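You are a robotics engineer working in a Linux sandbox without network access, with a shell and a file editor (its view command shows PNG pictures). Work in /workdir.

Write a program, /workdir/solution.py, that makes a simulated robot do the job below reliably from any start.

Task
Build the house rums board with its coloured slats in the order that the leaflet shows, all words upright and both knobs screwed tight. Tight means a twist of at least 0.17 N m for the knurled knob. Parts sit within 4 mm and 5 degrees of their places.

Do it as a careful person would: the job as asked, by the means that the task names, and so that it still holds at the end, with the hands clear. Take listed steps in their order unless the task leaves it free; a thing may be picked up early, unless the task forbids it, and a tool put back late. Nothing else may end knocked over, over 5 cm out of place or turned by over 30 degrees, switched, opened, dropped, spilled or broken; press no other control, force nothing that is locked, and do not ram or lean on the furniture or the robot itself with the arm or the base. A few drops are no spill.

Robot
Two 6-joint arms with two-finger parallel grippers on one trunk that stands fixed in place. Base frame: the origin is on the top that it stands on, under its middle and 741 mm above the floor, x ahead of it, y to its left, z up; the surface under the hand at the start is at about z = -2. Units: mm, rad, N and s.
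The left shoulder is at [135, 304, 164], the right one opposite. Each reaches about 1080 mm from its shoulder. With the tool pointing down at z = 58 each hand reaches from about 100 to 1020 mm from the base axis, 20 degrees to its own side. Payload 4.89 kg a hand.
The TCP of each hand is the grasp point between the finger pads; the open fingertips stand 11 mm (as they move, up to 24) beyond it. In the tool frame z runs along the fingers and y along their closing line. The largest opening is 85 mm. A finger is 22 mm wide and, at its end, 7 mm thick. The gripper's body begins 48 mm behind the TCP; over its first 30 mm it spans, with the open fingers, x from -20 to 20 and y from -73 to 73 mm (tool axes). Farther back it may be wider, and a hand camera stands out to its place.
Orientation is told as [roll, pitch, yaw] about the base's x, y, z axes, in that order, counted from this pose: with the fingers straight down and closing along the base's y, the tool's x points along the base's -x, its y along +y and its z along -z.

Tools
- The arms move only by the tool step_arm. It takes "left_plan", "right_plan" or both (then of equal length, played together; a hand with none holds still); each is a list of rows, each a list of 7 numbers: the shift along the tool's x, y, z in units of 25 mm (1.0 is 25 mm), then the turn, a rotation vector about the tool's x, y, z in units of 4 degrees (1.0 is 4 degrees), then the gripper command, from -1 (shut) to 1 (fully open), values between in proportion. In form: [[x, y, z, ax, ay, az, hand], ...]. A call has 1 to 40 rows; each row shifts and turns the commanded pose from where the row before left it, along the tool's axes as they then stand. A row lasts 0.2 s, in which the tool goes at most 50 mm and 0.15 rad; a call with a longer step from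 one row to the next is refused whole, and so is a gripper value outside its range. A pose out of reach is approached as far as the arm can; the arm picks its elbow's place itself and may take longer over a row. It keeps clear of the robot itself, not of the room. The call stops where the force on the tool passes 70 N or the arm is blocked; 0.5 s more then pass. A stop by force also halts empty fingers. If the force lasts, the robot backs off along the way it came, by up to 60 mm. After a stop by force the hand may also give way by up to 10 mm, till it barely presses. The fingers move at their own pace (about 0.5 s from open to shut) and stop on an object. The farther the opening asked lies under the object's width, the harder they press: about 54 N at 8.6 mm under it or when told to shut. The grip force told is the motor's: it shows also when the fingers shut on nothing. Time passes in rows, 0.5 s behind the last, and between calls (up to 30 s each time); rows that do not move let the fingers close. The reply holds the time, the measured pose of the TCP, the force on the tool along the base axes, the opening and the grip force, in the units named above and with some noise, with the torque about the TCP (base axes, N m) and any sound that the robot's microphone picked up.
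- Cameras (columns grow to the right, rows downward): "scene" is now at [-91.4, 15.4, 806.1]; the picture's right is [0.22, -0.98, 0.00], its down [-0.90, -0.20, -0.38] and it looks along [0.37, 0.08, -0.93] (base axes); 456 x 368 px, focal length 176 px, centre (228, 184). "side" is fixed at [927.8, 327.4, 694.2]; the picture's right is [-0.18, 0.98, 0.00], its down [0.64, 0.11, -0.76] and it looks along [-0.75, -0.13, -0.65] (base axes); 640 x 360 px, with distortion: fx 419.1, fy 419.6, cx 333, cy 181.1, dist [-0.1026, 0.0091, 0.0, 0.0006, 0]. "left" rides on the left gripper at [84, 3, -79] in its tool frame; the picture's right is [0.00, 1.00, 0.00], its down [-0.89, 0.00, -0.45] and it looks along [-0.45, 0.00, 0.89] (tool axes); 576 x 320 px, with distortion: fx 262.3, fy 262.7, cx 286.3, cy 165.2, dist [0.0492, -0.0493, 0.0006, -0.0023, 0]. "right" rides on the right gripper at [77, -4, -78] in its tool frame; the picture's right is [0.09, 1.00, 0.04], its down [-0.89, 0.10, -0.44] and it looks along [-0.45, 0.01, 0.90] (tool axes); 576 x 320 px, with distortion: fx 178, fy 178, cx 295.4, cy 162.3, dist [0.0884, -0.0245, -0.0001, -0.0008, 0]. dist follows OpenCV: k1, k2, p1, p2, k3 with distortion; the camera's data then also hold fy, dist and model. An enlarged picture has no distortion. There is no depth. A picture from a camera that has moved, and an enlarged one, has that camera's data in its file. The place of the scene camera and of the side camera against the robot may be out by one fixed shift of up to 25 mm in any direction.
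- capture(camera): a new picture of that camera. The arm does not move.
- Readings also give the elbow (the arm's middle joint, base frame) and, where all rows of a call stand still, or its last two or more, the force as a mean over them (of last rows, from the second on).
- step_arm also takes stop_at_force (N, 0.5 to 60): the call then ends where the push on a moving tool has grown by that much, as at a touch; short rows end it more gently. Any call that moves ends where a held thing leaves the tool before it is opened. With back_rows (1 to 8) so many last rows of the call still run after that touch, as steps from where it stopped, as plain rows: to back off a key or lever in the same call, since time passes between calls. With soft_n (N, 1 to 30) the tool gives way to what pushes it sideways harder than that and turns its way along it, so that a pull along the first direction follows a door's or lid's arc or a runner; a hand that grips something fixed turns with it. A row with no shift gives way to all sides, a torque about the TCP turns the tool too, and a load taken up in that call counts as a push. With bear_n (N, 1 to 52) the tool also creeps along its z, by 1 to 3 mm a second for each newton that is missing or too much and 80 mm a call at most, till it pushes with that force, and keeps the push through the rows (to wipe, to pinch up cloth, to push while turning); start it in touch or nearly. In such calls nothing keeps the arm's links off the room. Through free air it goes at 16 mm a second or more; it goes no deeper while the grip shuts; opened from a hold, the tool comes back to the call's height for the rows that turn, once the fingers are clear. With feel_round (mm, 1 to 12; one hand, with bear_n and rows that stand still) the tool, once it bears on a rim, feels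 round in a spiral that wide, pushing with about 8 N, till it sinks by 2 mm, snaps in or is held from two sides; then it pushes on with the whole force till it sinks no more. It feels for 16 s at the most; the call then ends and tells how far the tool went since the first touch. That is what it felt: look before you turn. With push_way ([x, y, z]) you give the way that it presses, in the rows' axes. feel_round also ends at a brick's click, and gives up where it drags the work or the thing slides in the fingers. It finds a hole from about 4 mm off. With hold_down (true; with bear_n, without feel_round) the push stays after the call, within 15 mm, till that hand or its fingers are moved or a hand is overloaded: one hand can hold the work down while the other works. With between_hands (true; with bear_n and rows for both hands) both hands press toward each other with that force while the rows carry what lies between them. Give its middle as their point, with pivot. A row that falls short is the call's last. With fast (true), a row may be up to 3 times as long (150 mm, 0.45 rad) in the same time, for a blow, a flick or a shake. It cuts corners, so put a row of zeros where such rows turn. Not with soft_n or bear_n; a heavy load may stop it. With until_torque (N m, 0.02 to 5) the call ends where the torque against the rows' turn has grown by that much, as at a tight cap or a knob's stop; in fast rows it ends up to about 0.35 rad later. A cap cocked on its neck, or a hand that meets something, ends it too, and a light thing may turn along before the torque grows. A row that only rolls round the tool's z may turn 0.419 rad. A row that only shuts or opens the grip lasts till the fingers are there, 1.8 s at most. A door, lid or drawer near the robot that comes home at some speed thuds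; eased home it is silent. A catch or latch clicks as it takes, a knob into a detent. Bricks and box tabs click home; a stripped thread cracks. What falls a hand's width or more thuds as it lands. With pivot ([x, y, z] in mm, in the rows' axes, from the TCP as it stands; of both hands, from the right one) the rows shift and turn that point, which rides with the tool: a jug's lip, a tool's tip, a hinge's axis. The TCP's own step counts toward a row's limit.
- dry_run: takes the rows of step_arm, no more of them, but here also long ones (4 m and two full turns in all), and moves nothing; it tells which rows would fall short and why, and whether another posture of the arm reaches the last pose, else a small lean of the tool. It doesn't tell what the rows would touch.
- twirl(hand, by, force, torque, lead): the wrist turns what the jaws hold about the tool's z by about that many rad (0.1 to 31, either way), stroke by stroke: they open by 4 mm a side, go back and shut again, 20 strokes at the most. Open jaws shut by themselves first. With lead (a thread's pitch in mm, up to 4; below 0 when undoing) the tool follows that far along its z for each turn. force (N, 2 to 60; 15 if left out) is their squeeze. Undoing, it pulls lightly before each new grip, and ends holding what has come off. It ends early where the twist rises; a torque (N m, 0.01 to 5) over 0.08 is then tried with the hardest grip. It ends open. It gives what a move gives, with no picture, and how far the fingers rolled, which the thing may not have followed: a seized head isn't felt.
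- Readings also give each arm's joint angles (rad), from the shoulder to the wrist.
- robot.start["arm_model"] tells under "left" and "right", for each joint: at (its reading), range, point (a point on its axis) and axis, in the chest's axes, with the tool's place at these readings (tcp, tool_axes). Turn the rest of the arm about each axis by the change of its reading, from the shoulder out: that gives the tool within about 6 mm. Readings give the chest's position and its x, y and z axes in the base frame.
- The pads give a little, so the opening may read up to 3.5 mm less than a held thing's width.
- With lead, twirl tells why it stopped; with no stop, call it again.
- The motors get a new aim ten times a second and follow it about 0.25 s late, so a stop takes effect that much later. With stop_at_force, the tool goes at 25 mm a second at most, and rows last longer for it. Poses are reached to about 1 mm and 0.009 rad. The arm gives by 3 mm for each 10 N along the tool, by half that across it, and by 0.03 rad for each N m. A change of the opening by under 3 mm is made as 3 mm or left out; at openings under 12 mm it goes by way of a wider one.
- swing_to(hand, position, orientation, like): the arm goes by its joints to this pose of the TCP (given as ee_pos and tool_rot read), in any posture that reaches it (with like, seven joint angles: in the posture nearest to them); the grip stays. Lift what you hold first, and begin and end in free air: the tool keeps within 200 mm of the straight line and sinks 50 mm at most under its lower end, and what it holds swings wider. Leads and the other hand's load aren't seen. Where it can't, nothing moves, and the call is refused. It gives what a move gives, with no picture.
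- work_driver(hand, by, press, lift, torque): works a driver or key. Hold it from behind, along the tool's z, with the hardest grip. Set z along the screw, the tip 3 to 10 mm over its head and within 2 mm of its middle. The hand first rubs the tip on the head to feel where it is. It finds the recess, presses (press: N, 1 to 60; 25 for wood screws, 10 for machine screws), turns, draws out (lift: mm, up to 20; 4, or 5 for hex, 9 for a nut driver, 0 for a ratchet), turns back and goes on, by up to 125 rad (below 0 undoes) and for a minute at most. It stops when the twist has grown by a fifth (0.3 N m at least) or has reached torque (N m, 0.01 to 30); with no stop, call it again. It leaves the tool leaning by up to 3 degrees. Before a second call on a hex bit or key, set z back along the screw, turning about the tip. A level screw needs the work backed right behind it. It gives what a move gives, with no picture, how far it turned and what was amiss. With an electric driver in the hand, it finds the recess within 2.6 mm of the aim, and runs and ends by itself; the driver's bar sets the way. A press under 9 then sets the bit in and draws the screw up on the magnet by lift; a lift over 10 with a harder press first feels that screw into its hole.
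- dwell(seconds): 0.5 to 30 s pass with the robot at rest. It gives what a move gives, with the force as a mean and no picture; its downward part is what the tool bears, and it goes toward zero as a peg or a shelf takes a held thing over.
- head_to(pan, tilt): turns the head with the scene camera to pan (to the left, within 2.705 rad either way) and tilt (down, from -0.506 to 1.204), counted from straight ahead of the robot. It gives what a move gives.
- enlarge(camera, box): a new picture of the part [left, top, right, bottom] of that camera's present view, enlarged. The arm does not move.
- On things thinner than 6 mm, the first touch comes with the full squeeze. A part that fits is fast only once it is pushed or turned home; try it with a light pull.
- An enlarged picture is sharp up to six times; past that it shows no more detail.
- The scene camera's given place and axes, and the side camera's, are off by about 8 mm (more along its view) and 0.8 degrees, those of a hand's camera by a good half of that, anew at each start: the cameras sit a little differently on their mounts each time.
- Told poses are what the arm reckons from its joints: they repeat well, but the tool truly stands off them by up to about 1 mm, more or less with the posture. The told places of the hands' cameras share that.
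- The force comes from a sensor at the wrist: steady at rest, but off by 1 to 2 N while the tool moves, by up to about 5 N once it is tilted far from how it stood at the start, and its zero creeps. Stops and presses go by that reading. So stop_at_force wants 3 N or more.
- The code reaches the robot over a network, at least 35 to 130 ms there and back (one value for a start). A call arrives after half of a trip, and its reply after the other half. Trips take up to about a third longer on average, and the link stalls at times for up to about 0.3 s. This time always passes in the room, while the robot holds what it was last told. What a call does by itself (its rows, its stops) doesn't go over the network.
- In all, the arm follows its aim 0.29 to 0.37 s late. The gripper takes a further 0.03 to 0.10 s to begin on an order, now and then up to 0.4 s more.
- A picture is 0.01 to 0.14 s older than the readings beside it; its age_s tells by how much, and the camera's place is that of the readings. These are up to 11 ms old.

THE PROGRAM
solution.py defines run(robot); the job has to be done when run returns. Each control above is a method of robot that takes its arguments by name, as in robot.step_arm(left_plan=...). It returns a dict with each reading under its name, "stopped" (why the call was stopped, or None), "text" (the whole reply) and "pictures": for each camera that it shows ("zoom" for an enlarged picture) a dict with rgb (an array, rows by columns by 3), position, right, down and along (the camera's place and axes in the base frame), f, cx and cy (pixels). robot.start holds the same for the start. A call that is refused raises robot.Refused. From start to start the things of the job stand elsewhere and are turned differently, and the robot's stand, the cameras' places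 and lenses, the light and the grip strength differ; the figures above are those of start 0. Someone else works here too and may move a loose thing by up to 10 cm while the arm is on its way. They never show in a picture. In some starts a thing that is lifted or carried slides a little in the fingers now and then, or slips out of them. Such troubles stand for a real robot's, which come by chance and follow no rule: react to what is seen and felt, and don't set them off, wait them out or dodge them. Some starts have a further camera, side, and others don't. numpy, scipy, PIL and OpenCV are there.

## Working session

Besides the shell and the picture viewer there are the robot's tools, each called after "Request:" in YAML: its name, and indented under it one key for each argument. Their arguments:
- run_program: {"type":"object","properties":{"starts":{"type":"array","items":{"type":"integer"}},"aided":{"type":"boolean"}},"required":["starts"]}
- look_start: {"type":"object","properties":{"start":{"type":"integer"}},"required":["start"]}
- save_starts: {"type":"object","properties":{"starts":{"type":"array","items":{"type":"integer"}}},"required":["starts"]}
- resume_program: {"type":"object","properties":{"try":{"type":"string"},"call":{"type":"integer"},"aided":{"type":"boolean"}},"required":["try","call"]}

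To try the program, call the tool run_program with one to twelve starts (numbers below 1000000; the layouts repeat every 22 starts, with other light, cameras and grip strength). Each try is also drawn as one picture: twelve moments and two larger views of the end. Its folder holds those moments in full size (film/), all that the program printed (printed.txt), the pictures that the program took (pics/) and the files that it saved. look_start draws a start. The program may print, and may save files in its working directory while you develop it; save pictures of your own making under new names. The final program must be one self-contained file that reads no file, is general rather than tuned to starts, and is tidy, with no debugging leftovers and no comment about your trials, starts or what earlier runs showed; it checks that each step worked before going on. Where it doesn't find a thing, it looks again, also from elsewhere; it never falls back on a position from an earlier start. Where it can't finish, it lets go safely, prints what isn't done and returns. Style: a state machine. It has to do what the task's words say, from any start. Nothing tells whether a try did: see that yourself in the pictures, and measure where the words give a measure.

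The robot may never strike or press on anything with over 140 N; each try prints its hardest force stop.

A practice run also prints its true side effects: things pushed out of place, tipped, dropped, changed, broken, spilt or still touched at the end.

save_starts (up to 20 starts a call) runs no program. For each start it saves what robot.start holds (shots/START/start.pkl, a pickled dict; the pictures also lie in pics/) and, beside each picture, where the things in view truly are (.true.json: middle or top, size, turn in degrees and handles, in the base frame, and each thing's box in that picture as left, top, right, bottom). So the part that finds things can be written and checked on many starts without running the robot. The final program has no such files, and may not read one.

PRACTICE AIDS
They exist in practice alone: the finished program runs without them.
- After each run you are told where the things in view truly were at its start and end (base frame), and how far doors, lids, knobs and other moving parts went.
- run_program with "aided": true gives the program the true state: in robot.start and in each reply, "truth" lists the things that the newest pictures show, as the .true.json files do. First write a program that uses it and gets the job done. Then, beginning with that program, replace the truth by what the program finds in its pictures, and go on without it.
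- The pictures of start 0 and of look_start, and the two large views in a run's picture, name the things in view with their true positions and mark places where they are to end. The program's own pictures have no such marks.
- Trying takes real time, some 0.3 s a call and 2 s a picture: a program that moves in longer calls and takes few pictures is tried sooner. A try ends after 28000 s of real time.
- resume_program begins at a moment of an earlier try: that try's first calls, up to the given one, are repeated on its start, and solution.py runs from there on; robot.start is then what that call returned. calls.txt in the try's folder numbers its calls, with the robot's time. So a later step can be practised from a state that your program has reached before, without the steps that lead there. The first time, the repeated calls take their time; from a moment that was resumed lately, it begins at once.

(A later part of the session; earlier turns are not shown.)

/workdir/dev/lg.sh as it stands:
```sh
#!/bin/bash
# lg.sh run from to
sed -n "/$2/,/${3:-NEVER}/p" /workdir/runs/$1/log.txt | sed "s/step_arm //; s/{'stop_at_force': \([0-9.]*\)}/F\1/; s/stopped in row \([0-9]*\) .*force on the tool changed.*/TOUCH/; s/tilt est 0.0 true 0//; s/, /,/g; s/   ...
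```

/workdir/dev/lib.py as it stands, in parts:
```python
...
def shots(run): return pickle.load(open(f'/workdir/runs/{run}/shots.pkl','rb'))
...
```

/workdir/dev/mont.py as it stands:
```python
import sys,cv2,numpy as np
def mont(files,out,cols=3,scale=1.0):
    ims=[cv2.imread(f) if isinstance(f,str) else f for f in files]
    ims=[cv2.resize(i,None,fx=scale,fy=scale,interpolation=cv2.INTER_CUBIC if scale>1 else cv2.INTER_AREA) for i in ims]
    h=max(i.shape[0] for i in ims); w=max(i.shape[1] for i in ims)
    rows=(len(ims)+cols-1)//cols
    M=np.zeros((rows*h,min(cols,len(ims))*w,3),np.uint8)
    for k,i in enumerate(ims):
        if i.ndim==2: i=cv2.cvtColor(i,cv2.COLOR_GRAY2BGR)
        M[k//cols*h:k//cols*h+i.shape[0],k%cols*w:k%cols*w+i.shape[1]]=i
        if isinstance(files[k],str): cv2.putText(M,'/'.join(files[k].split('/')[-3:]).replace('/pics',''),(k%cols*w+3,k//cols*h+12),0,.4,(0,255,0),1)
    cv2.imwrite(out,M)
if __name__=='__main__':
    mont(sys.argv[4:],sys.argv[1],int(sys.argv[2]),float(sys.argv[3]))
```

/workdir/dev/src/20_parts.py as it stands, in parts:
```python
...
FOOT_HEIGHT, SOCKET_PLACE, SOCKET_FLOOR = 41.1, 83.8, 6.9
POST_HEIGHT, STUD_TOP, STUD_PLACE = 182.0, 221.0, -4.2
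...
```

```bash
cd /workdir/dev && cat sh.py lib.py; cat ../runs/018_start5/printed.txt; ls ../runs/018_start5
```

```text
from lib import *
# sh.py cols scale run:n[,n..][r]   (r = raw)
ims=[]
for a in sys.argv[3:]:
    run,ns=a.split(':'); S=shots(run)
    for n in ns.split(','):
        raw=n.endswith('r'); d=[d for d in S if d['n']<=int(n.rstrip('r'))][-1]; P,B=scene(d)
        ims.append(overlay(P,[] if raw else B.known(),float(sys.argv[2]),text=f"{run} #{d['n']} {d['state']}"))
mont(ims,'/workdir/dev/m.png',int(sys.argv[1]),1)
import glob,pickle,sys,time
sys.path.insert(0,'/workdir/dev')
for _f in sorted(glob.glob('/workdir/dev/src/*.py')): exec(compile(open(_f).read(),_f,'exec'))
from mont import mont
np.set_printoptions(precision=2,suppress=True,linewidth=200)
def data(s): return pickle.load(open(f'/workdir/dev/data/{s}.pkl','rb'))
def pic(d,err):
    cov=[]
    for p,R,h in d.get('covers',[]):
        b=Box(Pose(),-h,h); b.inward=Pose(p,R); cov.append(b)
    return Picture(d,err,cov)
def things(D,n): return [t for t in D['truth'] if n in t['name']]
def tpose(t): return upright([*t['centre'][:2],t['foot_top_z'][0]],np.radians(t['yaw']))
def overlay(p,parts,k=1,others=(),text=''):
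    im=cv2.resize(p.rgb[:,:,::-1],None,fx=k,fy=k,interpolation=cv2.INTER_CUBIC)
    sol=[s for q in [*parts,*others] for s in q.solids]
    for q in parts:
        m=Match(q,p,sol,1); g=(m.merits*np.exp(-(m.offsets/1.6)**2/2)).max(1)
        for u,v in zip(m.pixels,g): cv2.circle(im,tuple(int(round((x*k-.5)*8)) for x in u),7,(0,255,0) if v>.4 else (255,0,255),-1,cv2.LINE_AA,3)
    cv2.putText(im,text,(3,12),0,.45,(0,255,255)); return im
Picture.colours=lambda self,points:sample(self.rgb.astype(np.float32), self.project(points))
Match.support=property(lambda m:m.hits/max(1,len(m.points)))
def shots(run): return pickle.load(open(f'/workdir/runs/{run}/shots.pkl','rb'))
def scene(d):
    P=pic(dict(d,rgb=cv2.imdecode(d['png'],1)),d['error'].copy()); B=Bench(); B.size[:]=d['size']; B.table=d['table']
    for q,(p,R,sz,mis,h) in zip(B.parts,d['parts']):
        q.holder=None; q.pose=Pose(p,R); q.size[:]=sz
        if mis: B.missing.append(q)
    for q,(p,R,sz,mis,h) in zip(B.parts,d['parts']):
        q.give_to(next((o for o in B.parts if o.name==h),None)); q.held=h if h in('left','right') else None
    return P,B
!! 76 insert post 1 the post does not go in
calls 76 t 150 real 210 cpu 32
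calls.txt
film
film.png
log.txt
pics
printed.txt
shots.pkl
solution.py
```

```bash
cd /workdir/dev && python3 sh.py 3 1.1 018_start5:57,61,63,69,73,74 018_start14:86,92,95
```

```text
(no output)
```

View /workdir/dev/m.png

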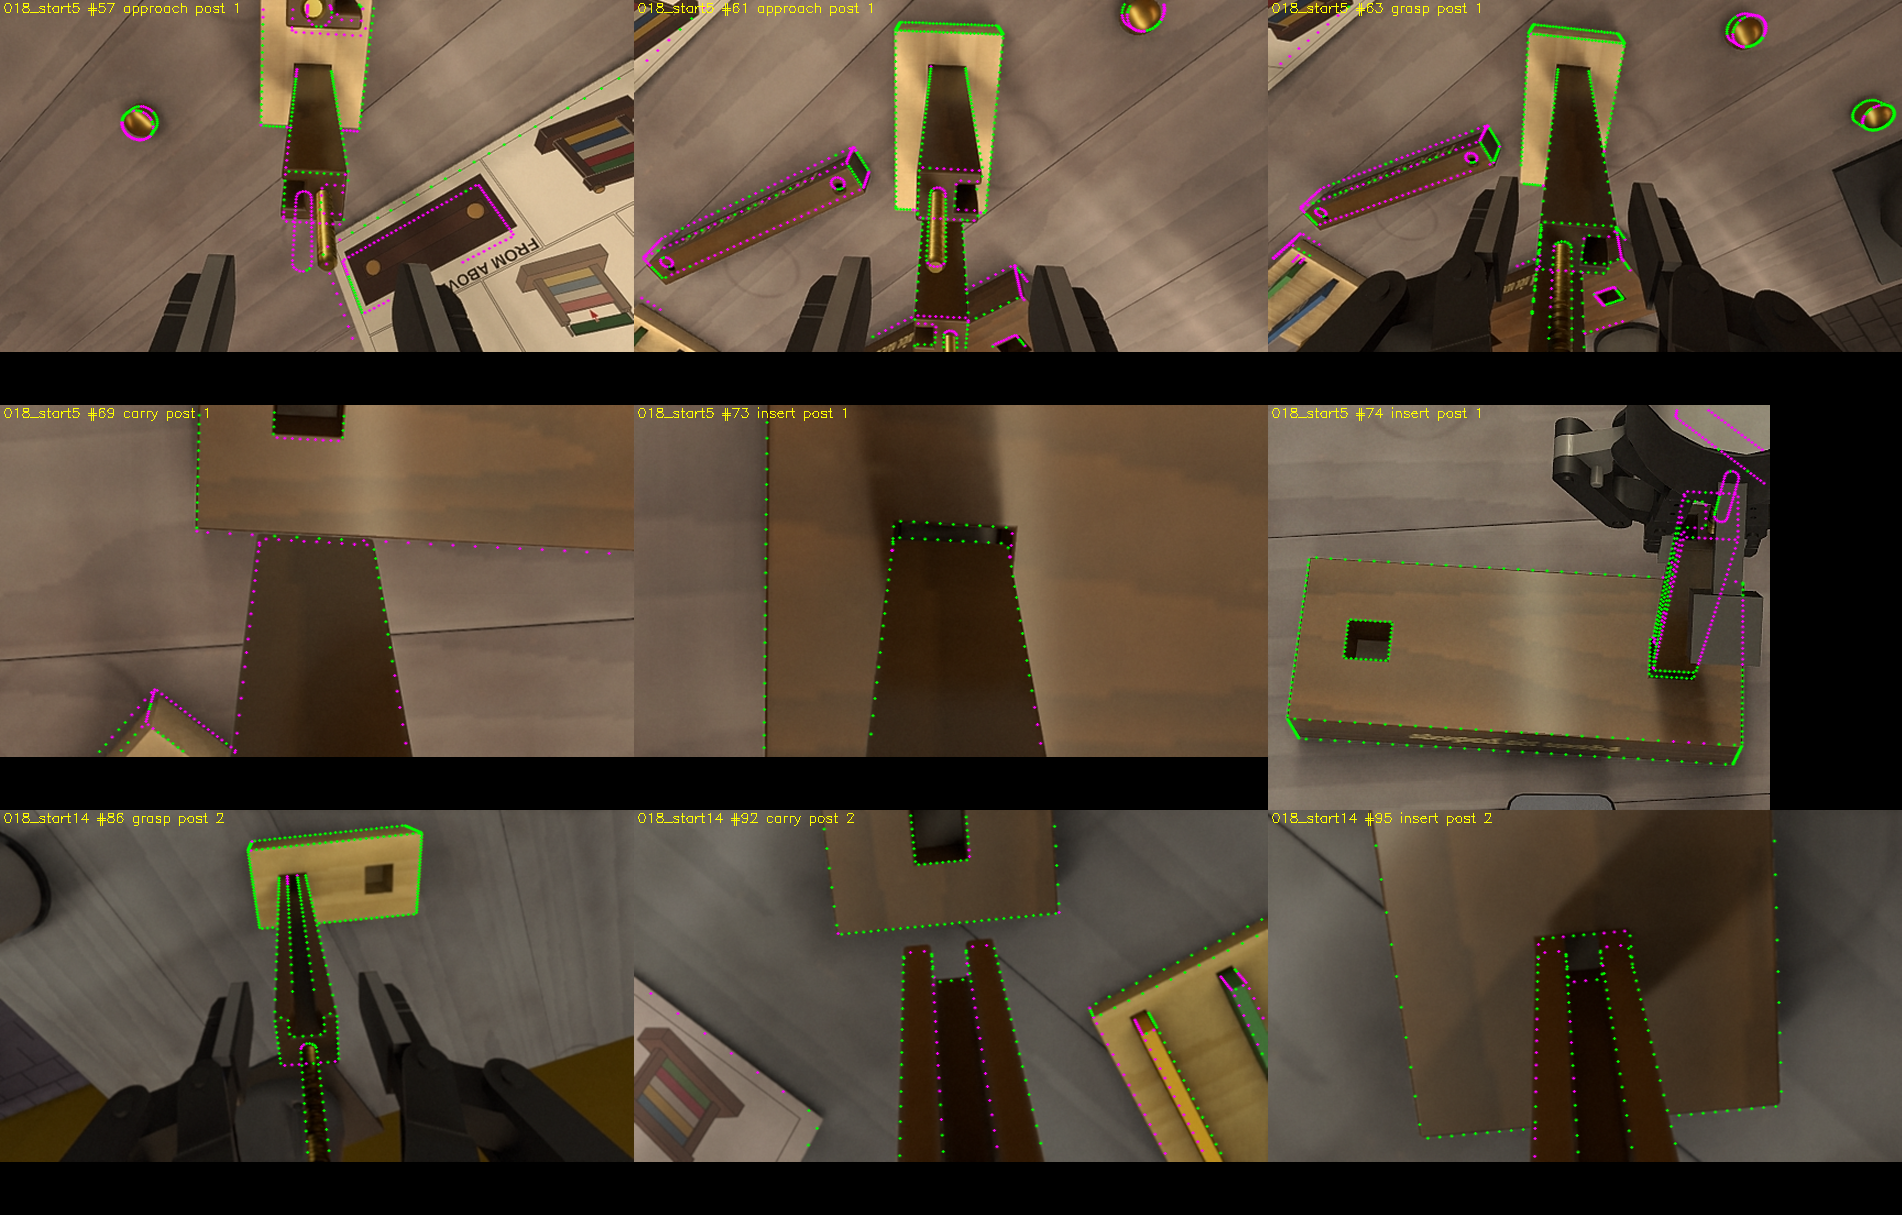

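```bash
cd /workdir/dev && ./lg.sh 018_start10 "== grasp post 2"; echo ------; ./lg.sh 018_start15 "== grasp post 2"; echo -----; ./lg.sh 018_start3 "== approach slat 4"; echo -----; ./lg.sh 018_start12 "== approach rail"; grep -h "feel_round" ../runs/018_start*/log.txt | cut -c100-400
```

```text
== grasp post 2 call 87 t 161
 #88 r F6 [413.9,-415.4,183.1] [0.0,0.003,0.574] [0.0,0.0,0.6] [0.0,0.01,0.02] 45.2
 refine post 0.84 moved [-0.1 0.2 0.] [0. 0. -0.1] ERR [0.1 0.8 -0.7] yaw 0.8 groo
 #90 r [413.8,-415.4,183.3] [-0.002,0.003,0.574] [0.0,0.3,0.1] [-0.11,-0.04,0.0] 24.4
 #91 r [413.6,-415.1,218.8] [0.0,0.003,0.574] [0.0,0.0,-0.7] [0.01,0.0,0.0] 24.0
== carry post 2 call 91 t 168
 #92 r [408.9,-71.7,429.6] [0.002,0.0,-0.825] [-0.1,0.0,-0.5] [0.0,-0.02,0.02] 24.0
 refine foot 0.69 moved [0.3 -1.1 0.] [0. 0. 0.] ERR [0.6 -1.2 0.7] yaw -0.2 boar
 #94 r [450.0,-35.1,429.7] [0.001,-0.002,-0.824] [0.2,-0.2,-1.0] [0.02,0.03,0.02] 24.0
 refine foot 0.53 moved [-0.3 -0.1 0.] [0. 0. 0.1] ERR [0.3 -1.3 0.7] yaw -0.1 boar
 refine foot 0.78 moved [0. 0. 0.] [0. 0. 0.] ERR [0.3 -1.3 0.7] yaw -0.1 boar
 refine post 0.79 moved [0.8 -0.2 0.] [-0.1 -0.2 0.] ERR [0.4 0.9 10.7] yaw -0.2 tilt est 0.2 true 0 groo
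 refine post 0.97 moved [0.9 -0.9 -6.7] [-0.5 -0.2 0.] ERR [0.4 0.9 3.9] yaw -0.2 tilt est 0.4 true 0 groo
== insert post 2 call 96 t 174
 #97 r F5 [450.5,-35.6,229.9] [0.005,-0.007,-0.824] [-0.1,-0.2,-0.3] [0.04,-0.01,0.03] 24.0
 refine foot 0.49 moved [-0. 0.6 0.] [0. 0. 0.1] ERR [0.2 -0.7 0.7] yaw -0.1 boar
 refine foot 0.83 moved [0. 0. 0.] [0. 0. 0.] ERR [0.2 -0.7 0.7] yaw -0.1 boar
 refine post 0.95 moved [-0.6 -0.1 -0.] [0. 0.1 -0.] ERR [-0.3 0.5 4.1] yaw -0.2 tilt est 0.2 true 1 groo
 refine post 0.95 moved [-0.7 0.5 -1.9] [0.5 0.1 -0.] ERR [-0.3 0.2 2.2] yaw -0.2 tilt est 0.4 true 1 groo
 #100 r [449.4,-35.6,227.5] [0.005,-0.005,-0.824] [0.5,0.0,0.3] [0.04,0.12,0.02] 24.0
 #101 r F4 [449.5,-34.9,195.2] [0.005,-0.005,-0.824] [0.0,0.5,0.5] [0.01,0.1,0.0] 24.0 TOUCH
!! Setback('the post does not go in')
------
== grasp post 2 call 82 t 155
 #83 r F6 [360.9,-252.3,172.8] [-0.002,-0.004,-1.423] [0.0,-0.4,0.1] [0.05,-0.01,0.02] 45.6
 refine post 0.86 moved [-1.1 0.4 0.] [0. 0. -0.] ERR [-1.8 0.3 -1.] yaw 0.3 groo
 #85 r [361.0,-252.2,173.0] [0.0,-0.004,-1.428] [-0.6,-1.0,2.9] [0.14,0.02,0.01] 20.8
 #86 r [360.8,-252.4,208.5] [0.0,-0.004,-1.428] [0.1,-0.4,-0.9] [0.05,0.01,0.01] 20.8
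== carry post 2 call 86 t 163
 #87 r [332.7,110.6,405.9] [0.0,0.0,1.429] [0.0,-1.0,0.0] [0.14,-0.01,0.01] 20.8
 refine foot 0.86 moved [0.9 -1.4 0.] [0. 0. -0.2] ERR [0.6 -0.4 0.4] yaw 0.6 boar
 #89 r [388.9,103.1,405.9] [0.002,0.002,1.421] [0.1,0.1,-0.9] [-0.02,0.01,0.02] 20.8
 refine foot 0.77 moved [0.5 0.2 0.] [0. 0. 0.1] ERR [1.1 -0.2 0.4] yaw 0.7 boar
 refine foot 0.86 moved [0. 0. 0.] [0. 0. 0.] ERR [1.1 -0.2 0.4] yaw 0.7 boar
 refine post 0.87 moved [1.8 0.3 -0.1] [0. -0.5 0.2] ERR [-1.6 -0.2 4.8] yaw 0.6 tilt est 0.6 true 1 groo
 refine post 0.91 moved [2.5 0.3 -3.3] [0.1 -0.8 0.1] ERR [-1.6 -0.2 1.6] yaw 0.5 tilt est 0.9 true 1 groo
== insert post 2 call 91 t 170
 #92 r F5 [388.5,103.8,214.2] [0.004,-0.005,1.421] [-0.2,-0.5,0.7] [0.05,-0.03,0.02] 20.8 TOUCH
!! Setback('the post met something on its way down')
-----
== approach slat 4 call 165 t 286
 #166 l [427.6,388.6,113.4] [0.002,-0.007,1.365] [-0.2,-0.4,0.3] [0.07,-0.01,0.03] 24.1
 refine slat block 0.82 moved [0.1 -0.2 0.] [0. 0. -0.1] ERR [-0.9 0.3 0.7] yaw 0.3 slat
 refine slat 0.84 moved [-0. -0. -0.] [0. 0. -0.] ERR [-0.4 0.4 -0.2] yaw 0.2 bana
== grasp slat 4 call 167 t 290
 #168 l F6 [427.6,388.4,38.3] [0.002,-0.007,1.365] [-0.4,-0.5,0.5] [0.09,-0.04,0.02] 24.1
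 refine slat 0.80 moved [0.1 0.2 -0.] [0. 0. -0.] ERR [-0.3 0.6 -0.2] yaw 0.2 bana
 #170 l [427.6,388.5,38.3] [-0.002,0.002,1.365] [-0.3,-0.6,0.8] [0.09,-0.04,0.01] 6.7
 #171 l [427.5,388.3,73.5] [-0.002,0.002,1.365] [-0.5,-0.3,-0.6] [0.06,-0.06,-0.01] 6.7
== carry slat 4 call 171 t 298
 #172 l [374.4,126.3,274.2] [0.002,0.0,0.733] [0.0,-0.4,0.6] [0.07,0.0,0.01] 6.7
 refine foot 0.64 moved [-0.3 -0.1 0.] [0. 0. -0.3] ERR [0.4 0.2 0.2] yaw 0.9 boar
 #174 l [411.3,85.0,273.0] [0.002,0.0,0.733] [-0.7,0.0,0.2] [0.01,-0.09,0.02] 6.7
 refine foot 0.72 moved [-0.2 -0.8 0.] [0. 0. -0.4] ERR [0.2 -0.6 0.2] yaw 0.5 boar
 refine foot 0.81 moved [0. 0. 0.] [0. 0. 0.] ERR [0.2 -0.6 0.2] yaw 0.5 boar
 refine slat 0.74 moved [-0.4 0.1 0.7] [0.1 0.6 0.2] ERR [-0.3 -0.5 0.2] yaw 0.2 tilt est 0.6 true 0 bana
 refine slat 0.76 moved [-0.5 0.2 2.7] [-0. 1. 0.2] ERR [-0.4 -0.3 2.1] yaw 0.2 tilt est 1.0 true 0 bana
== insert slat 4 call 176 t 303
 #177 l F5 [412.0,84.2,221.5] [-0.003,-0.007,0.724] [-0.6,-0.1,0.8] [0.02,-0.09,0.02] 6.7
 refine foot 0.68 moved [-0.3 -1.7 0.] [0. 0. -1.1] ERR [-0.1 -2.3 0.2] yaw -0.5 boar
 refine foot 0.81 moved [0. 0. 0.] [0. 0. 0.] ERR [-0.1 -2.3 0.2] yaw -0.5 boar
 refine slat 0.76 moved [-0.3 -0.3 0.4] [-0.1 0.4 0.1] ERR [-0.5 -0.4 1.] yaw -0.2 tilt est 0.6 true 1 bana
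 refine slat 0.72 moved [0.1 -0.3 6.2] [-0.2 -3.4 0.] ERR [-0.6 -0.3 6.8] yaw -0.3 tilt est 3.2 true 1 bana
 #180 l [414.7,83.4,216.9] [-0.003,0.032,0.701] [-1.9,0.0,10.3] [0.35,-0.56,0.07] 6.7
 #181 l [414.1,83.0,211.0] [-0.007,0.028,0.7] [-1.3,-0.9,13.0] [0.4,-0.54,0.03] 6.7
 #182 l F4 [413.8,83.0,190.6] [-0.005,0.037,0.7] [-0.6,-0.8,1.9] [0.13,-0.12,0.01] 6.7 TOUCH
!! Setback('the slat does not go in')
-----
== approach rail call 213 t 370
 #214 r [138.1,29.3,97.7] [0.005,0.004,1.389] [-0.8,0.3,0.8] [-0.02,-0.13,0.0] 44.9
 refine rail 0.84 moved [0.5 -1.1 0.] [0. 0. -0.1] ERR [-0.4 -1. -0.2] yaw -0.5 titl
 refine rail 0.84 moved [-0. -0. 0.] [0. 0. -0.] ERR [-0.4 -1. -0.2] yaw -0.5 titl
== grasp rail call 215 t 373
 #216 r F6 [140.5,28.8,22.7] [-0.005,0.002,1.389] [-0.2,-0.1,0.2] [0.03,-0.03,-0.01] 44.9
 refine rail 0.88 moved [0.2 0. 0.] [0. 0. -0.] ERR [-0.2 -0.9 -0.2] yaw -0.5 titl
 #218 r [140.5,28.8,22.8] [-0.004,0.002,1.389] [-0.7,-0.4,0.9] [0.11,-0.07,0.01] 24.6
 #219 r [140.3,28.7,57.9] [-0.004,0.002,1.389] [-0.2,-0.6,0.1] [0.09,-0.02,-0.03] 0.0 stopped in row 7 (right hand): the held thing left the tool; the commanded pose is now the measured one
!! Setback('the right arm: stopped in row 7 (right hand): the held thing left the tool; the commanded pose is now the measured one')
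, 1.8, 9.0] [0.04, 0.48, -0.04] 20.8 the left tool went since the first touch: [2.4, 0.2, -0.2]
```

```bash
cd /workdir/dev && W=300 ./lg.sh 018_start2 "== approach knob 1" "== approach knob 2"; echo ------; W=300 ./lg.sh 018_start4 "== insert knob 1" "== choose knob 2"
```

```text
== approach knob 1 call 226 t 382
 #227 l [529.7,49.2,92.0] [0.0,0.004,-0.518] [0.8,0.5,1.1] [-0.08,0.12,0.01] 42.5
 refine knob 0.91 moved [-1. -0.4 0.] [0. 0. 0.2] ERR [0.1 0.1 0.2] yaw 67.3 knur
 refine knob 0.91 moved [-0. 0. 0.] [0. 0. 0.2] ERR [0.1 0.1 0.2] yaw 67.5 knur
== grasp knob 1 call 228 t 386
 #229 l F6 [529.3,48.0,16.8] [0.0,0.004,-0.518] [0.7,0.2,0.6] [-0.03,0.11,0.01] 42.5
 refine knob 0.79 moved [0.1 -0.4 0.] [0. 0. -0.] ERR [0.3 -0.2 0.2] yaw 67.5 knur
 #231 l [529.3,48.0,16.8] [0.0,0.004,-0.517] [0.7,0.0,0.9] [0.0,0.1,0.0] 23.9
 #232 l [529.1,47.9,52.4] [0.0,0.004,-0.517] [0.5,-0.3,-0.6] [0.03,0.07,0.0] 23.9
== carry knob 1 call 232 t 394
 #233 l [339.9,-109.2,262.9] [-0.002,0.0,-0.85] [0.8,0.0,0.3] [0.01,0.12,0.01] 23.9
 refine foot 0.77 moved [-0.7 -0.4 0.] [0. 0. 0.3] ERR [-0.9 -0.8 0.9] yaw 0.4 boar
 #235 l [382.8,-73.3,263.1] [-0.002,0.0,-0.85] [0.5,-0.2,0.2] [0.02,0.06,0.0] 23.9
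 refine foot 0.24 moved [-0.4 0.8 0.] [0. 0. -0.1] ERR [-1.3 -0.1 0.9] yaw 0.3 boar
 refine foot 0.83 moved [0. 0. 0.] [0. 0. 0.] ERR [-1.3 -0.1 0.9] yaw 0.3 boar
 refine knob 0.70 moved [0. -0.3 -0.3] [-0.1 -0.1 -0.] ERR [-0. -0.7 0.3] yaw 68.3 tilt est 0.2 true 0 knur
 refine knob 0.79 moved [1.7 -1.2 -1.9] [-1.6 -2.7 -0.] ERR [1.2 -1.3 -1.4] yaw 68.3 tilt est 3.1 true 0 knur
== insert knob 1 call 237 t 399
 #238 l F5 [381.7,-73.5,250.3] [0.0,0.0,-0.85] [0.9,0.1,1.4] [-0.02,0.13,0.02] 23.9
 refine foot 0.16 moved [-0.2 -0.4 0.] [0. 0. -0.] ERR [-1.5 -0.5 0.9] yaw 0.3 boar
 refine foot 0.84 moved [0. 0. 0.] [0. 0. 0.] ERR [-1.5 -0.5 0.9] yaw 0.3 boar
 refine knob 0.76 moved [0.1 -0.1 -0.2] [-0.1 -0.1 -0.] ERR [1. -0.7 0.3] yaw 68.3 tilt est 0.2 true 0 knur
 refine knob 0.79 moved [1.3 -0.8 -1.3] [-1.2 -2.1 -0.] ERR [1.9 -1.1 -0.9] yaw 68.3 tilt est 2.5 true 0 knur
 #241 l [381.7,-72.6,246.4] [0.0,0.0,-0.85] [1.0,-0.4,1.0] [0.05,0.14,0.02] 23.9
 #242 l F4 [381.7,-72.8,241.0] [-0.002,0.0,-0.85] [0.3,0.0,2.2] [-0.02,0.07,0.01] 23.9 TOUCH
== screw knob 1 call 242 t 403
 #243 twirl l {'by': 20,'lead': 1.0} [380.9,-71.4,237.1] [0.014,0.003,2.82] [0.7,0.0,0.8] [0.01,0.1,0.01] 35.6 fingers rolled: 18.326 strokes: 7
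 #244 twirl l {'by': 20,'lead': 1.0} [381.9,-69.9,235.7] [-0.002,-0.007,2.822] [1.0,0.2,0.5] [-0.02,0.14,0.0] 35.6 fingers rolled: 15.708 strokes: 6
 #245 twirl l {'by': 20,'lead': 1.0} [380.5,-70.5,235.5] [0.005,0.009,-0.565] [1.0,0.3,0.5] [-0.03,0.14,-0.01] 35.6 fingers rolled: 3.368 strokes: 5 stopped: it turns too hard,or the strokes slip,at about 0.43 N m
 #246 l [380.5,-70.4,235.6] [0.005,0.009,-0.565] [1.2,0.7,1.0] [-0.08,0.16,0.0] 23.9
 #247 l {'bear_n': 20} [380.8,-71.1,235.5] [0.005,0.005,-0.565] [-0.5,1.1,20.3] [0.08,0.21,0.01] 23.9
 #248 l {'bear_n': 20,'until_torque': 0.3} [380.2,-70.6,235.3] [0.002,0.003,-0.613] [1.7,0.8,2.5] [-0.05,0.21,-0.02] 23.9 stopped in row 4 (left hand): the torque grew by the amount asked; the commanded pose is now the measured one
== release knob 1 call 248 t 571
 #249 l [380.2,-70.6,235.2] [0.002,0.003,-0.602] [0.9,0.2,0.6] [-0.02,0.14,0.0] 41.6
 #250 l [380.8,-70.5,290.5] [0.002,0.003,-0.602] [1.1,0.1,0.6] [0.0,0.16,-0.01] 41.6
== check knob 1 call 250 t 573
 refine foot 0.37 moved [1.8 4.4 0.] [0. 0. 3.4] ERR [70.5 85.8 0.9] yaw 79.7 boar
== choose knob 2 call 251 t 573
 #252 l [-129.5,283.1,658.6] [0.007,-0.001,-1.899] [0.6,-0.6,1.1] [0.09,0.09,0.0] 41.6
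== approach knob 2 call 254 t 579
------
== insert knob 1 call 246 t 448
 #247 l F5 [363.6,12.3,260.8] [0.0,0.002,-0.665] [0.1,0.1,-0.8] [0.01,0.03,0.02] 24.9
 refine foot 0.16 moved [0.1 -0. 0.] [0. 0. -0.] ERR [-0.1 -0.9 0.6] yaw -0.3 boar
 refine foot 0.82 moved [0. 0. 0.] [0. 0. 0.] ERR [-0.1 -0.9 0.6] yaw -0.3 boar
 refine knob 0.75 moved [0.3 -0. -0.1] [-0.1 -0.1 -0.] ERR [-0.4 -0.2 -0.5] yaw -28.1 tilt est 0.1 true 0 knur
 refine knob 0.78 moved [0.9 -1.1 -1.2] [-1.9 -1.1 0.] ERR [0.1 -0.9 -1.5] yaw -28.1 tilt est 2.2 true 0 knur
 #250 l [363.9,13.4,255.2] [0.0,0.002,-0.665] [0.0,-0.2,-0.1] [0.04,0.02,0.02] 24.9
 #251 l F4 [364.2,12.8,250.6] [0.0,0.002,-0.665] [-0.3,0.1,1.2] [-0.02,-0.02,0.01] 24.9 TOUCH
== screw knob 1 call 251 t 453
 #252 twirl l {'by': 20,'lead': 1.0} [363.8,11.9,247.9] [-0.009,-0.005,2.998] [0.0,0.0,-0.2] [0.02,0.01,0.0] 36.3 fingers rolled: 18.326 strokes: 7
 #253 twirl l {'by': 20,'lead': 1.0} [364.4,11.5,245.3] [-0.007,-0.005,3.009] [-0.2,0.0,-0.1] [0.0,-0.03,-0.02] 37.2 fingers rolled: 15.708 strokes: 6
 #254 twirl l {'by': 20,'lead': 1.0} [364.1,11.6,244.5] [0.003,0.0,2.98] [-0.1,-0.1,0.3] [0.06,-0.02,-0.01] 37.2 fingers rolled: 9.425 strokes: 7
 #255 twirl l {'by': 20,'lead': 1.0} [364.8,11.5,244.7] [-0.003,0.005,0.597] [-0.2,-0.2,0.2] [0.05,-0.03,0.0] 37.2 fingers rolled: 6.528 strokes: 9
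 #256 twirl l {'by': 20,'lead': 1.0} [364.7,10.8,244.6] [-0.007,-0.002,-2.066] [-0.3,0.0,0.1] [0.03,-0.03,-0.01] 37.2 fingers rolled: 9.983 strokes: 9
 #257 l [364.8,10.7,244.8] [-0.005,-0.002,-2.066] [0.5,0.2,1.2] [-0.04,-0.04,-0.01] 24.4
 #258 l {'bear_n': 20} [365.0,10.7,244.7] [-0.007,-0.002,-2.066] [-0.2,0.1,19.1] [0.15,0.17,-0.01] 24.4
 #259 l {'bear_n': 20,'until_torque': 0.3} [365.4,10.5,245.0] [-0.009,-0.002,-2.089] [0.4,-0.1,1.9] [-0.02,0.01,0.01] 24.4 stopped in row 3 (left hand): the torque grew by the amount asked; the commanded pose is now the measured one
== release knob 1 call 259 t 807
 #260 l [365.2,10.5,244.7] [-0.009,-0.001,-2.082] [0.0,-0.1,0.6] [0.03,0.01,0.0] 42.0
 #261 l [365.5,10.5,299.0] [-0.009,-0.001,-2.082] [-0.2,-0.1,-0.2] [0.05,-0.01,-0.01] 42.0
== check knob 1 call 261 t 810
 refine foot 0.43 moved [-3.7 -4. 0.] [0. 0. -1.5] ERR [133. 76.9 0.6] yaw -59.8 boar
== choose knob 2 call 262 t 810
```

```bash
cd /workdir/dev && python3 sh.py 2 1.4 018_start3:175,176,178,179 && python3 - <<'E'
from lib import *
S=shots('018_start3')
for d in S[-4:]:
    print(d['n'],d['size'],d['table'])
    for t in d['truth']:
        if 'groo' in t['name'] or 'bana' in t['name'] or 'board' in t['name']: print('  ',t['name'][:12],t['centre'],t['yaw'],t['tilt'],t['foot_top_z'])
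print(S[-1]['truth'][0])
E
tail -12 ../runs/018_start3/calls.txt | cut -c1-200
```

```text
175 0.9723733945706914 -2.8000000000000007
   board foot [396.0, 71.0, 17.0] 41.0 0 [-3.0, 37.0]
   grooved post [457.0, 125.0, 112.0] -139.0 0 [4.0, 219.0]
   grooved post [335.0, 18.0, 112.0] 41.0 0 [4.0, 219.0]
   banana slat [396.0, 72.0, 253.0] -138.0 0 [238.0, 267.0]
176 0.9723733945706914 -2.8000000000000007
   board foot [396.0, 71.0, 17.0] 41.0 0 [-3.0, 37.0]
   grooved post [457.0, 125.0, 112.0] -139.0 0 [4.0, 219.0]
   grooved post [335.0, 18.0, 112.0] 41.0 0 [4.0, 219.0]
   banana slat [396.0, 72.0, 253.0] -138.0 0 [238.0, 267.0]
178 0.9723733945706914 -2.8000000000000007
   board foot [396.0, 71.0, 17.0] 41.0 0 [-3.0, 37.0]
   grooved post [457.0, 125.0, 112.0] -139.0 0 [4.0, 219.0]
   grooved post [335.0, 18.0, 112.0] 41.0 0 [4.0, 219.0]
   banana slat [397.0, 71.0, 201.0] -138.0 1 [186.0, 216.0]
179 0.9723733945706914 -2.8000000000000007
   board foot [396.0, 71.0, 17.0] 41.0 0 [-3.0, 37.0]
   grooved post [457.0, 125.0, 112.0] -139.0 0 [4.0, 219.0]
   grooved post [335.0, 18.0, 112.0] 41.0 0 [4.0, 219.0]
   banana slat [397.0, 71.0, 201.0] -138.0 1 [186.0, 216.0]
{'name': 'board foot', 'centre': [396.0, 71.0, 17.0], 'size': [238.0, 91.0, 40.0], 'yaw': 41.0, 'tilt': 0, 'foot_top_z': [-3.0, 37.0]}
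171 297.5 s step_arm
172 301.5 s step_arm
173 301.6 s capture
174 302.8 s step_arm
175 302.9 s capture
176 303.1 s enlarge
177 306.3 s step_arm
178 306.4 s capture
179 306.6 s enlarge
180 307.8 s step_arm
181 308.8 s step_arm
182 310.7 s step_arm
```

View /workdir/dev/m.png

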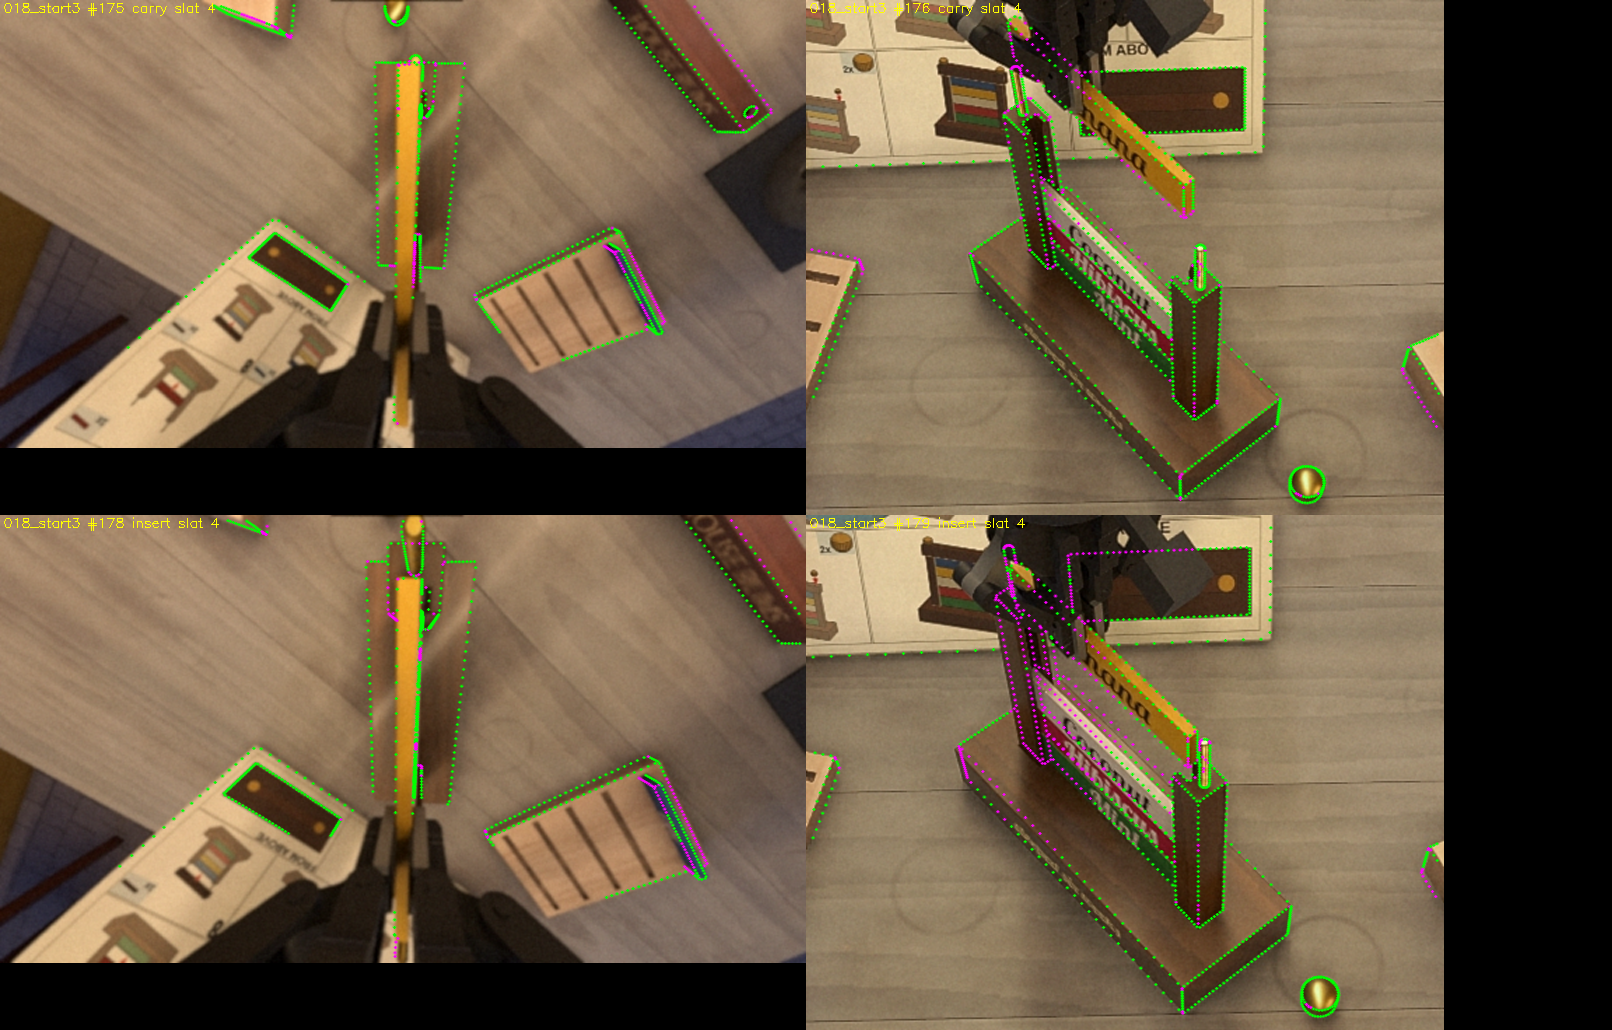

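```bash
cd /workdir/dev && for s in 0 9 6; do W=260 ./lg.sh 018_start$s "== calibrate"; echo ----; done; W=330 ./lg.sh 018_start8 "== choose slat 3"; python3 - <<'E'
from lib import *
for s in (2,3,4,5,8,10,12,14,15):
    S=shots(f'018_start{s}'); d=[d for d in S if d['state']=='read'][0]; T={t['name']:t for dd in S if dd['state'] in('survey','read') for t in dd['truth']}
    g=lambda n:[t for k,t in T.items() if n in k][0]
    print(s,'size %.3f table %.1f'%(d['size'],d['table']),'foot',g('foot')['size'],g('foot')['foot_top_z'],'post',g('grooved')['size'],g('grooved')['foot_top_z'],'model top %.1f'%(d['table']+d['size']*(SOCKET_FLOOR+STUD_TOP)), 'ratio %.3f %.3f'%(g('foot')['size'][0]/244.8,g('grooved')['size'][2]/221))
E
```

```text
== calibrate call 13 t 15
 #14 r [349.5,0.7,69.6] [0.002,0.0,0.7] [-0.7,-0.4,-0.4] [0.08,-0.1,0.0] 0.0
 #15 r F4 [351.6,3.1,55.5] [0.002,-0.018,0.7] [-0.5,0.5,-0.8] [-0.07,-0.07,-0.02] 0.0 the right forearm leant on something,up to 80 N hardest press of base,trunk or arm so far: 79 N stops so far: 1
!! Setback('the right arm: stopped in row 16 (right hand): the arm was blocked (forearm on something outside); the commanded pose is now the measured one')
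----
== calibrate call 13 t 15
 #14 r [200.6,-150.8,71.0] [0.002,0.004,0.63] [1.4,0.6,-0.4] [-0.06,0.2,0.01] 0.0
 #15 r F4 [200.5,-150.2,16.9] [0.001,0.002,0.632] [3.1,4.2,3.8] [-0.07,-0.05,0.0] 0.0 TOUCH
 #16 r [200.3,-150.4,17.1] [0.001,0.003,0.632] [-0.3,-0.4,0.1] [0.05,-0.05,0.01] 0.0 stops so far: 1,the hardest at 117 N stopped in row 1 (right hand): the force on the tool passed its limit at 117 N (the readings are from after the stop); the commanded pose 
!! Setback('the right arm: stopped in row 1 (right hand): the force on the tool passed its limit at 117 N (the readings are from after the stop); the commanded pose is now the measured one')
----
== calibrate call 13 t 15
 #14 r [199.8,-0.4,69.7] [-0.004,0.002,0.941] [-0.3,-0.2,0.1] [0.02,-0.02,0.01] 0.0
 #15 r F4 [199.6,-0.3,21.6] [-0.002,0.0,0.942] [0.0,-0.4,0.5] [0.06,-0.01,0.03] 0.0 TOUCH
 #16 r [199.4,-0.5,69.9] [-0.004,0.0,0.942] [-0.7,-0.3,-0.6] [0.05,-0.1,-0.01] 0.0
 #17 r [355.5,110.7,297.8] [-0.004,0.002,-1.52] [-0.6,0.4,-0.8] [-0.06,-0.09,0.01] 85.3
 search foot 0.60 moved [-13.9 1.5 -2.1] [0. 0. 0.4] ERR [-2. 3.6 -0.3] yaw -0.9 boar
 refine foot 0.91 moved [-6.6 0.4 -11.4] [0. 0. 0.3] ERR [-8.5 4.1 -11.7] yaw -0.6 boar
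 #19 r [355.1,110.6,168.7] [-0.005,0.0,-1.518] [-0.4,-0.3,-0.1] [0.04,-0.05,0.02] 85.3
 search foot 0.43 moved [10.1 -3. 11.4] [0. 0. -0.2] ERR [1.6 1.1 -0.3] yaw -0.8 boar
 refine foot 0.64 moved [-6.8 2.4 -7.4] [0. 0. 0.2] ERR [-5.2 3.5 -7.8] yaw -0.6 boar
 #21 r [355.5,110.9,168.4] [0.003,0.0,0.049] [-0.3,0.1,-0.2] [-0.02,-0.04,0.01] 85.3
 search foot 0.40 moved [-3.4 -10.6 7.4] [0. 0. 0.1] ERR [-8.6 -7.1 -0.3] yaw -0.6 boar
 refine foot 0.89 moved [4.6 -1.9 -10.7] [0. 0. -0.] ERR [-4.1 -9. -11.] yaw -0.6 boar
 #23 r [355.5,110.8,167.9] [0.002,0.002,1.63] [-0.3,-0.1,-0.2] [0.0,-0.04,0.01] 85.3
 search foot 0.43 moved [-67.3 8.4 10.7] [0. 0. -0.7] ERR [-71.3 -1.4 -0.3] yaw -1.3 boar
 refine foot 0.59 moved [6.3 -3.3 -10.7] [0. 0. 0.6] ERR [-65.1 -4.1 -11.] yaw -0.8 boar
!! Setback('the foot is not where it was')
----
== choose slat 3 call 143 t 263
 #144 dry_run l left hand would fall short: row 8 (row 8: the arm would meet the robot's body; short by 41.0 mm and 0.0 rad; no clear posture reaches the last pose from here; it does wit
 #145 dry_run l left hand would fall short: row 11 (row 11: the arm would meet the robot's body; short by 212.0 mm and 0.0 rad; no clear posture reaches the last pose from here; it does 
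!! Setback('no arm reaches the slat')
2 size 0.996 table -6.6 foot [245.0, 94.0, 41.0] [-7.0, 34.0] post [23.0, 22.0, 221.0] [0.0, 221.0] model top 220.3 ratio 1.001 1.000
3 size 0.972 table -2.8 foot [238.0, 91.0, 40.0] [-3.0, 37.0] post [23.0, 21.0, 215.0] [4.0, 219.0] model top 218.8 ratio 0.972 0.973
4 size 1.016 table -2.3 foot [249.0, 96.0, 42.0] [-3.0, 39.0] post [24.0, 22.0, 225.0] [5.0, 230.0] model top 229.3 ratio 1.017 1.018
5 size 1.028 table -4.2 foot [252.0, 97.0, 42.0] [-4.0, 38.0] post [24.0, 22.0, 228.0] [4.0, 231.0] model top 230.2 ratio 1.029 1.032
8 size 0.999 table -1.8 foot [245.0, 94.0, 41.0] [-2.0, 39.0] post [23.0, 22.0, 221.0] [6.0, 227.0] model top 225.8 ratio 1.001 1.000
10 size 1.028 table -7.4 foot [252.0, 97.0, 42.0] [-8.0, 35.0] post [24.0, 22.0, 227.0] [0.0, 227.0] model top 226.8 ratio 1.029 1.027
12 size 0.967 table -4.4 foot [237.0, 91.0, 40.0] [-5.0, 35.0] post [23.0, 21.0, 214.0] [3.0, 217.0] model top 216.0 ratio 0.968 0.968
14 size 0.977 table -5.2 foot [239.0, 92.0, 40.0] [-6.0, 35.0] post [23.0, 21.0, 216.0] [2.0, 218.0] model top 217.6 ratio 0.976 0.977
15 size 0.967 table -5.5 foot [238.0, 91.0, 40.0] [-6.0, 34.0] post [23.0, 21.0, 214.0] [2.0, 216.0] model top 214.8 ratio 0.972 0.968
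```

```bash
cd /workdir/dev && ls ../runs/018_start0/film ../runs/018_start9/film && python3 - <<'E'
import cv2,glob
from mont import mont
ims=[]
for s in (0,9):
    f=sorted(glob.glob(f'/workdir/runs/018_start{s}/film/*'))
    im=cv2.imread(f'/workdir/runs/018_start{s}/film.png'); print(im.shape)
    h=im.shape[0]; ims.append(im[int(h*0.58):])
cv2.imwrite('m.png',cv2.vconcat(ims))
E
grep "#144\|#145" ../runs/018_start8/log.txt | cut -c1-400; cat ../runs/018_start9/calls.txt | tail -4
```

```text
../runs/018_start0/film:
00_0s.png
01_0s.png
02_0s.png
03_6s.png
04_14s.png
05_14s.png
06_15s.png
07_15s.png
08_16s.png
09_35s.png
10_35s.png
11_40s.png

../runs/018_start9/film:
00_0s.png
01_0s.png
02_0s.png
03_7s.png
04_14s.png
05_15s.png
06_15s.png
07_16s.png
08_35s.png
09_41s.png
10_41s.png
11_42s.png
(1000, 1280, 3)
(1000, 1280, 3)
   #144 dry_run l  left hand would fall short: row 8 (row 8: the arm would meet the robot's body; short by 41.0 mm and 0.0 rad; no clear posture reaches the last pose from here; it does wit
   #145 dry_run l  left hand would fall short: row 11 (row 11: the arm would meet the robot's body; short by 212.0 mm and 0.0 rad; no clear posture reaches the last pose from here; it does 
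13 18.1 s enlarge
14 35.5 s step_arm
15 41.1 s step_arm
16 41.7 s step_arm
```

View /workdir/dev/m.png

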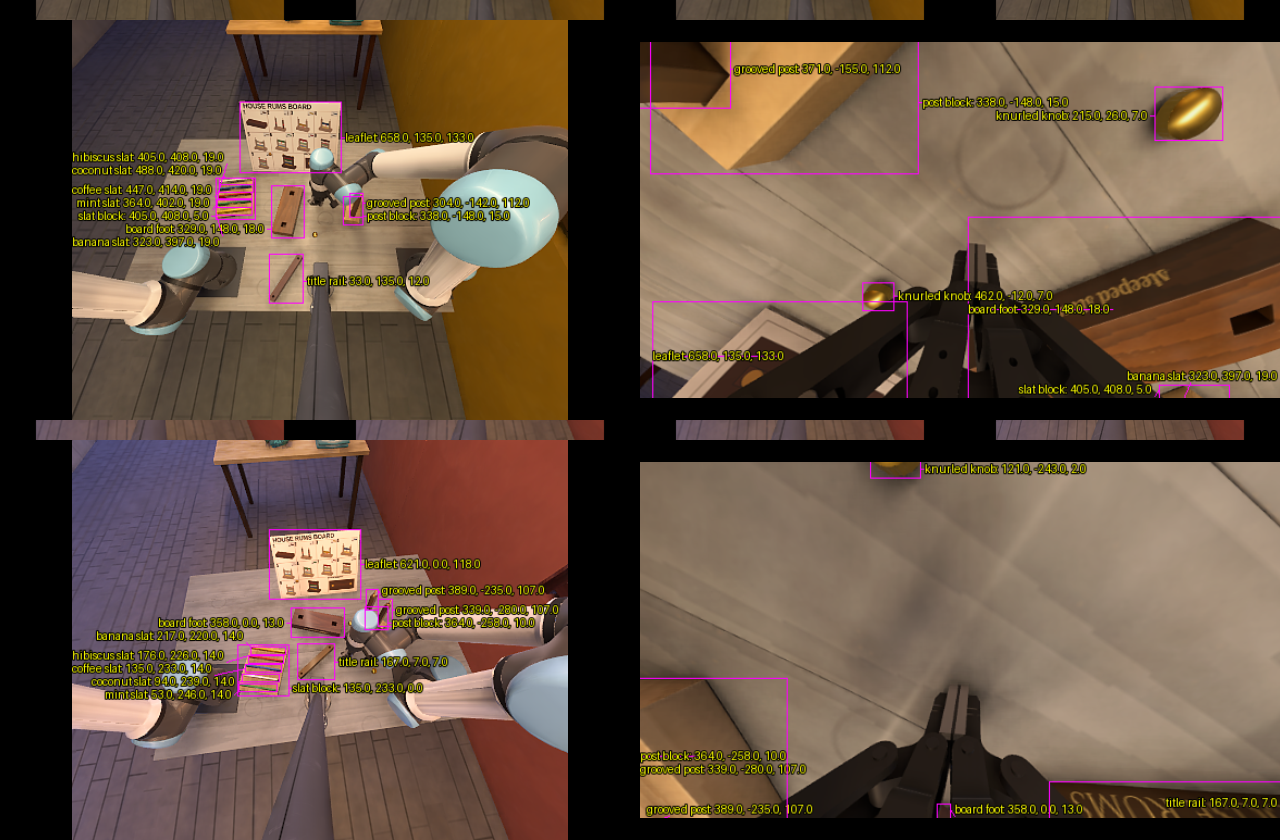

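```bash
cd /workdir && cp solution.py dev/v1_solution.py && cat > solution.py <<'E'
def run(robot):
    def show(t,r): print(t, r['time'], r['right_ee_pos'], r['right_tool_rot'], r['right_force'], r['right_moment'], r['right_width'], r['right_gripper_force'], r.get('stopped'))
    show('start', robot.start)
    for i in range(3): show('dwell', robot.dwell(seconds=0.5))
    show('up', robot.step_arm(right_plan=[[0,0,-1.06,0,0,0,-1]]*1))
    for g in (-1,-1,-0.7,-0.7):
        show('touch', robot.step_arm(right_plan=[[0,0,0.1,0,0,0,g]]*16, stop_at_force=4))
        show('up', robot.step_arm(right_plan=[[0,0,-1.06,0,0,0,g]]*1))
E
grep -n "touch\|feel" dev/h_collect.py
```

```text
23:                a.opening=0; a.move(g.shifted(-Z*85)); a.feel(g.shifted(-Z*125),4,2.5); D['touch'+a.side]=(a.pose.p[2],a.reading('force')); a.move(g); a.opening=85
```

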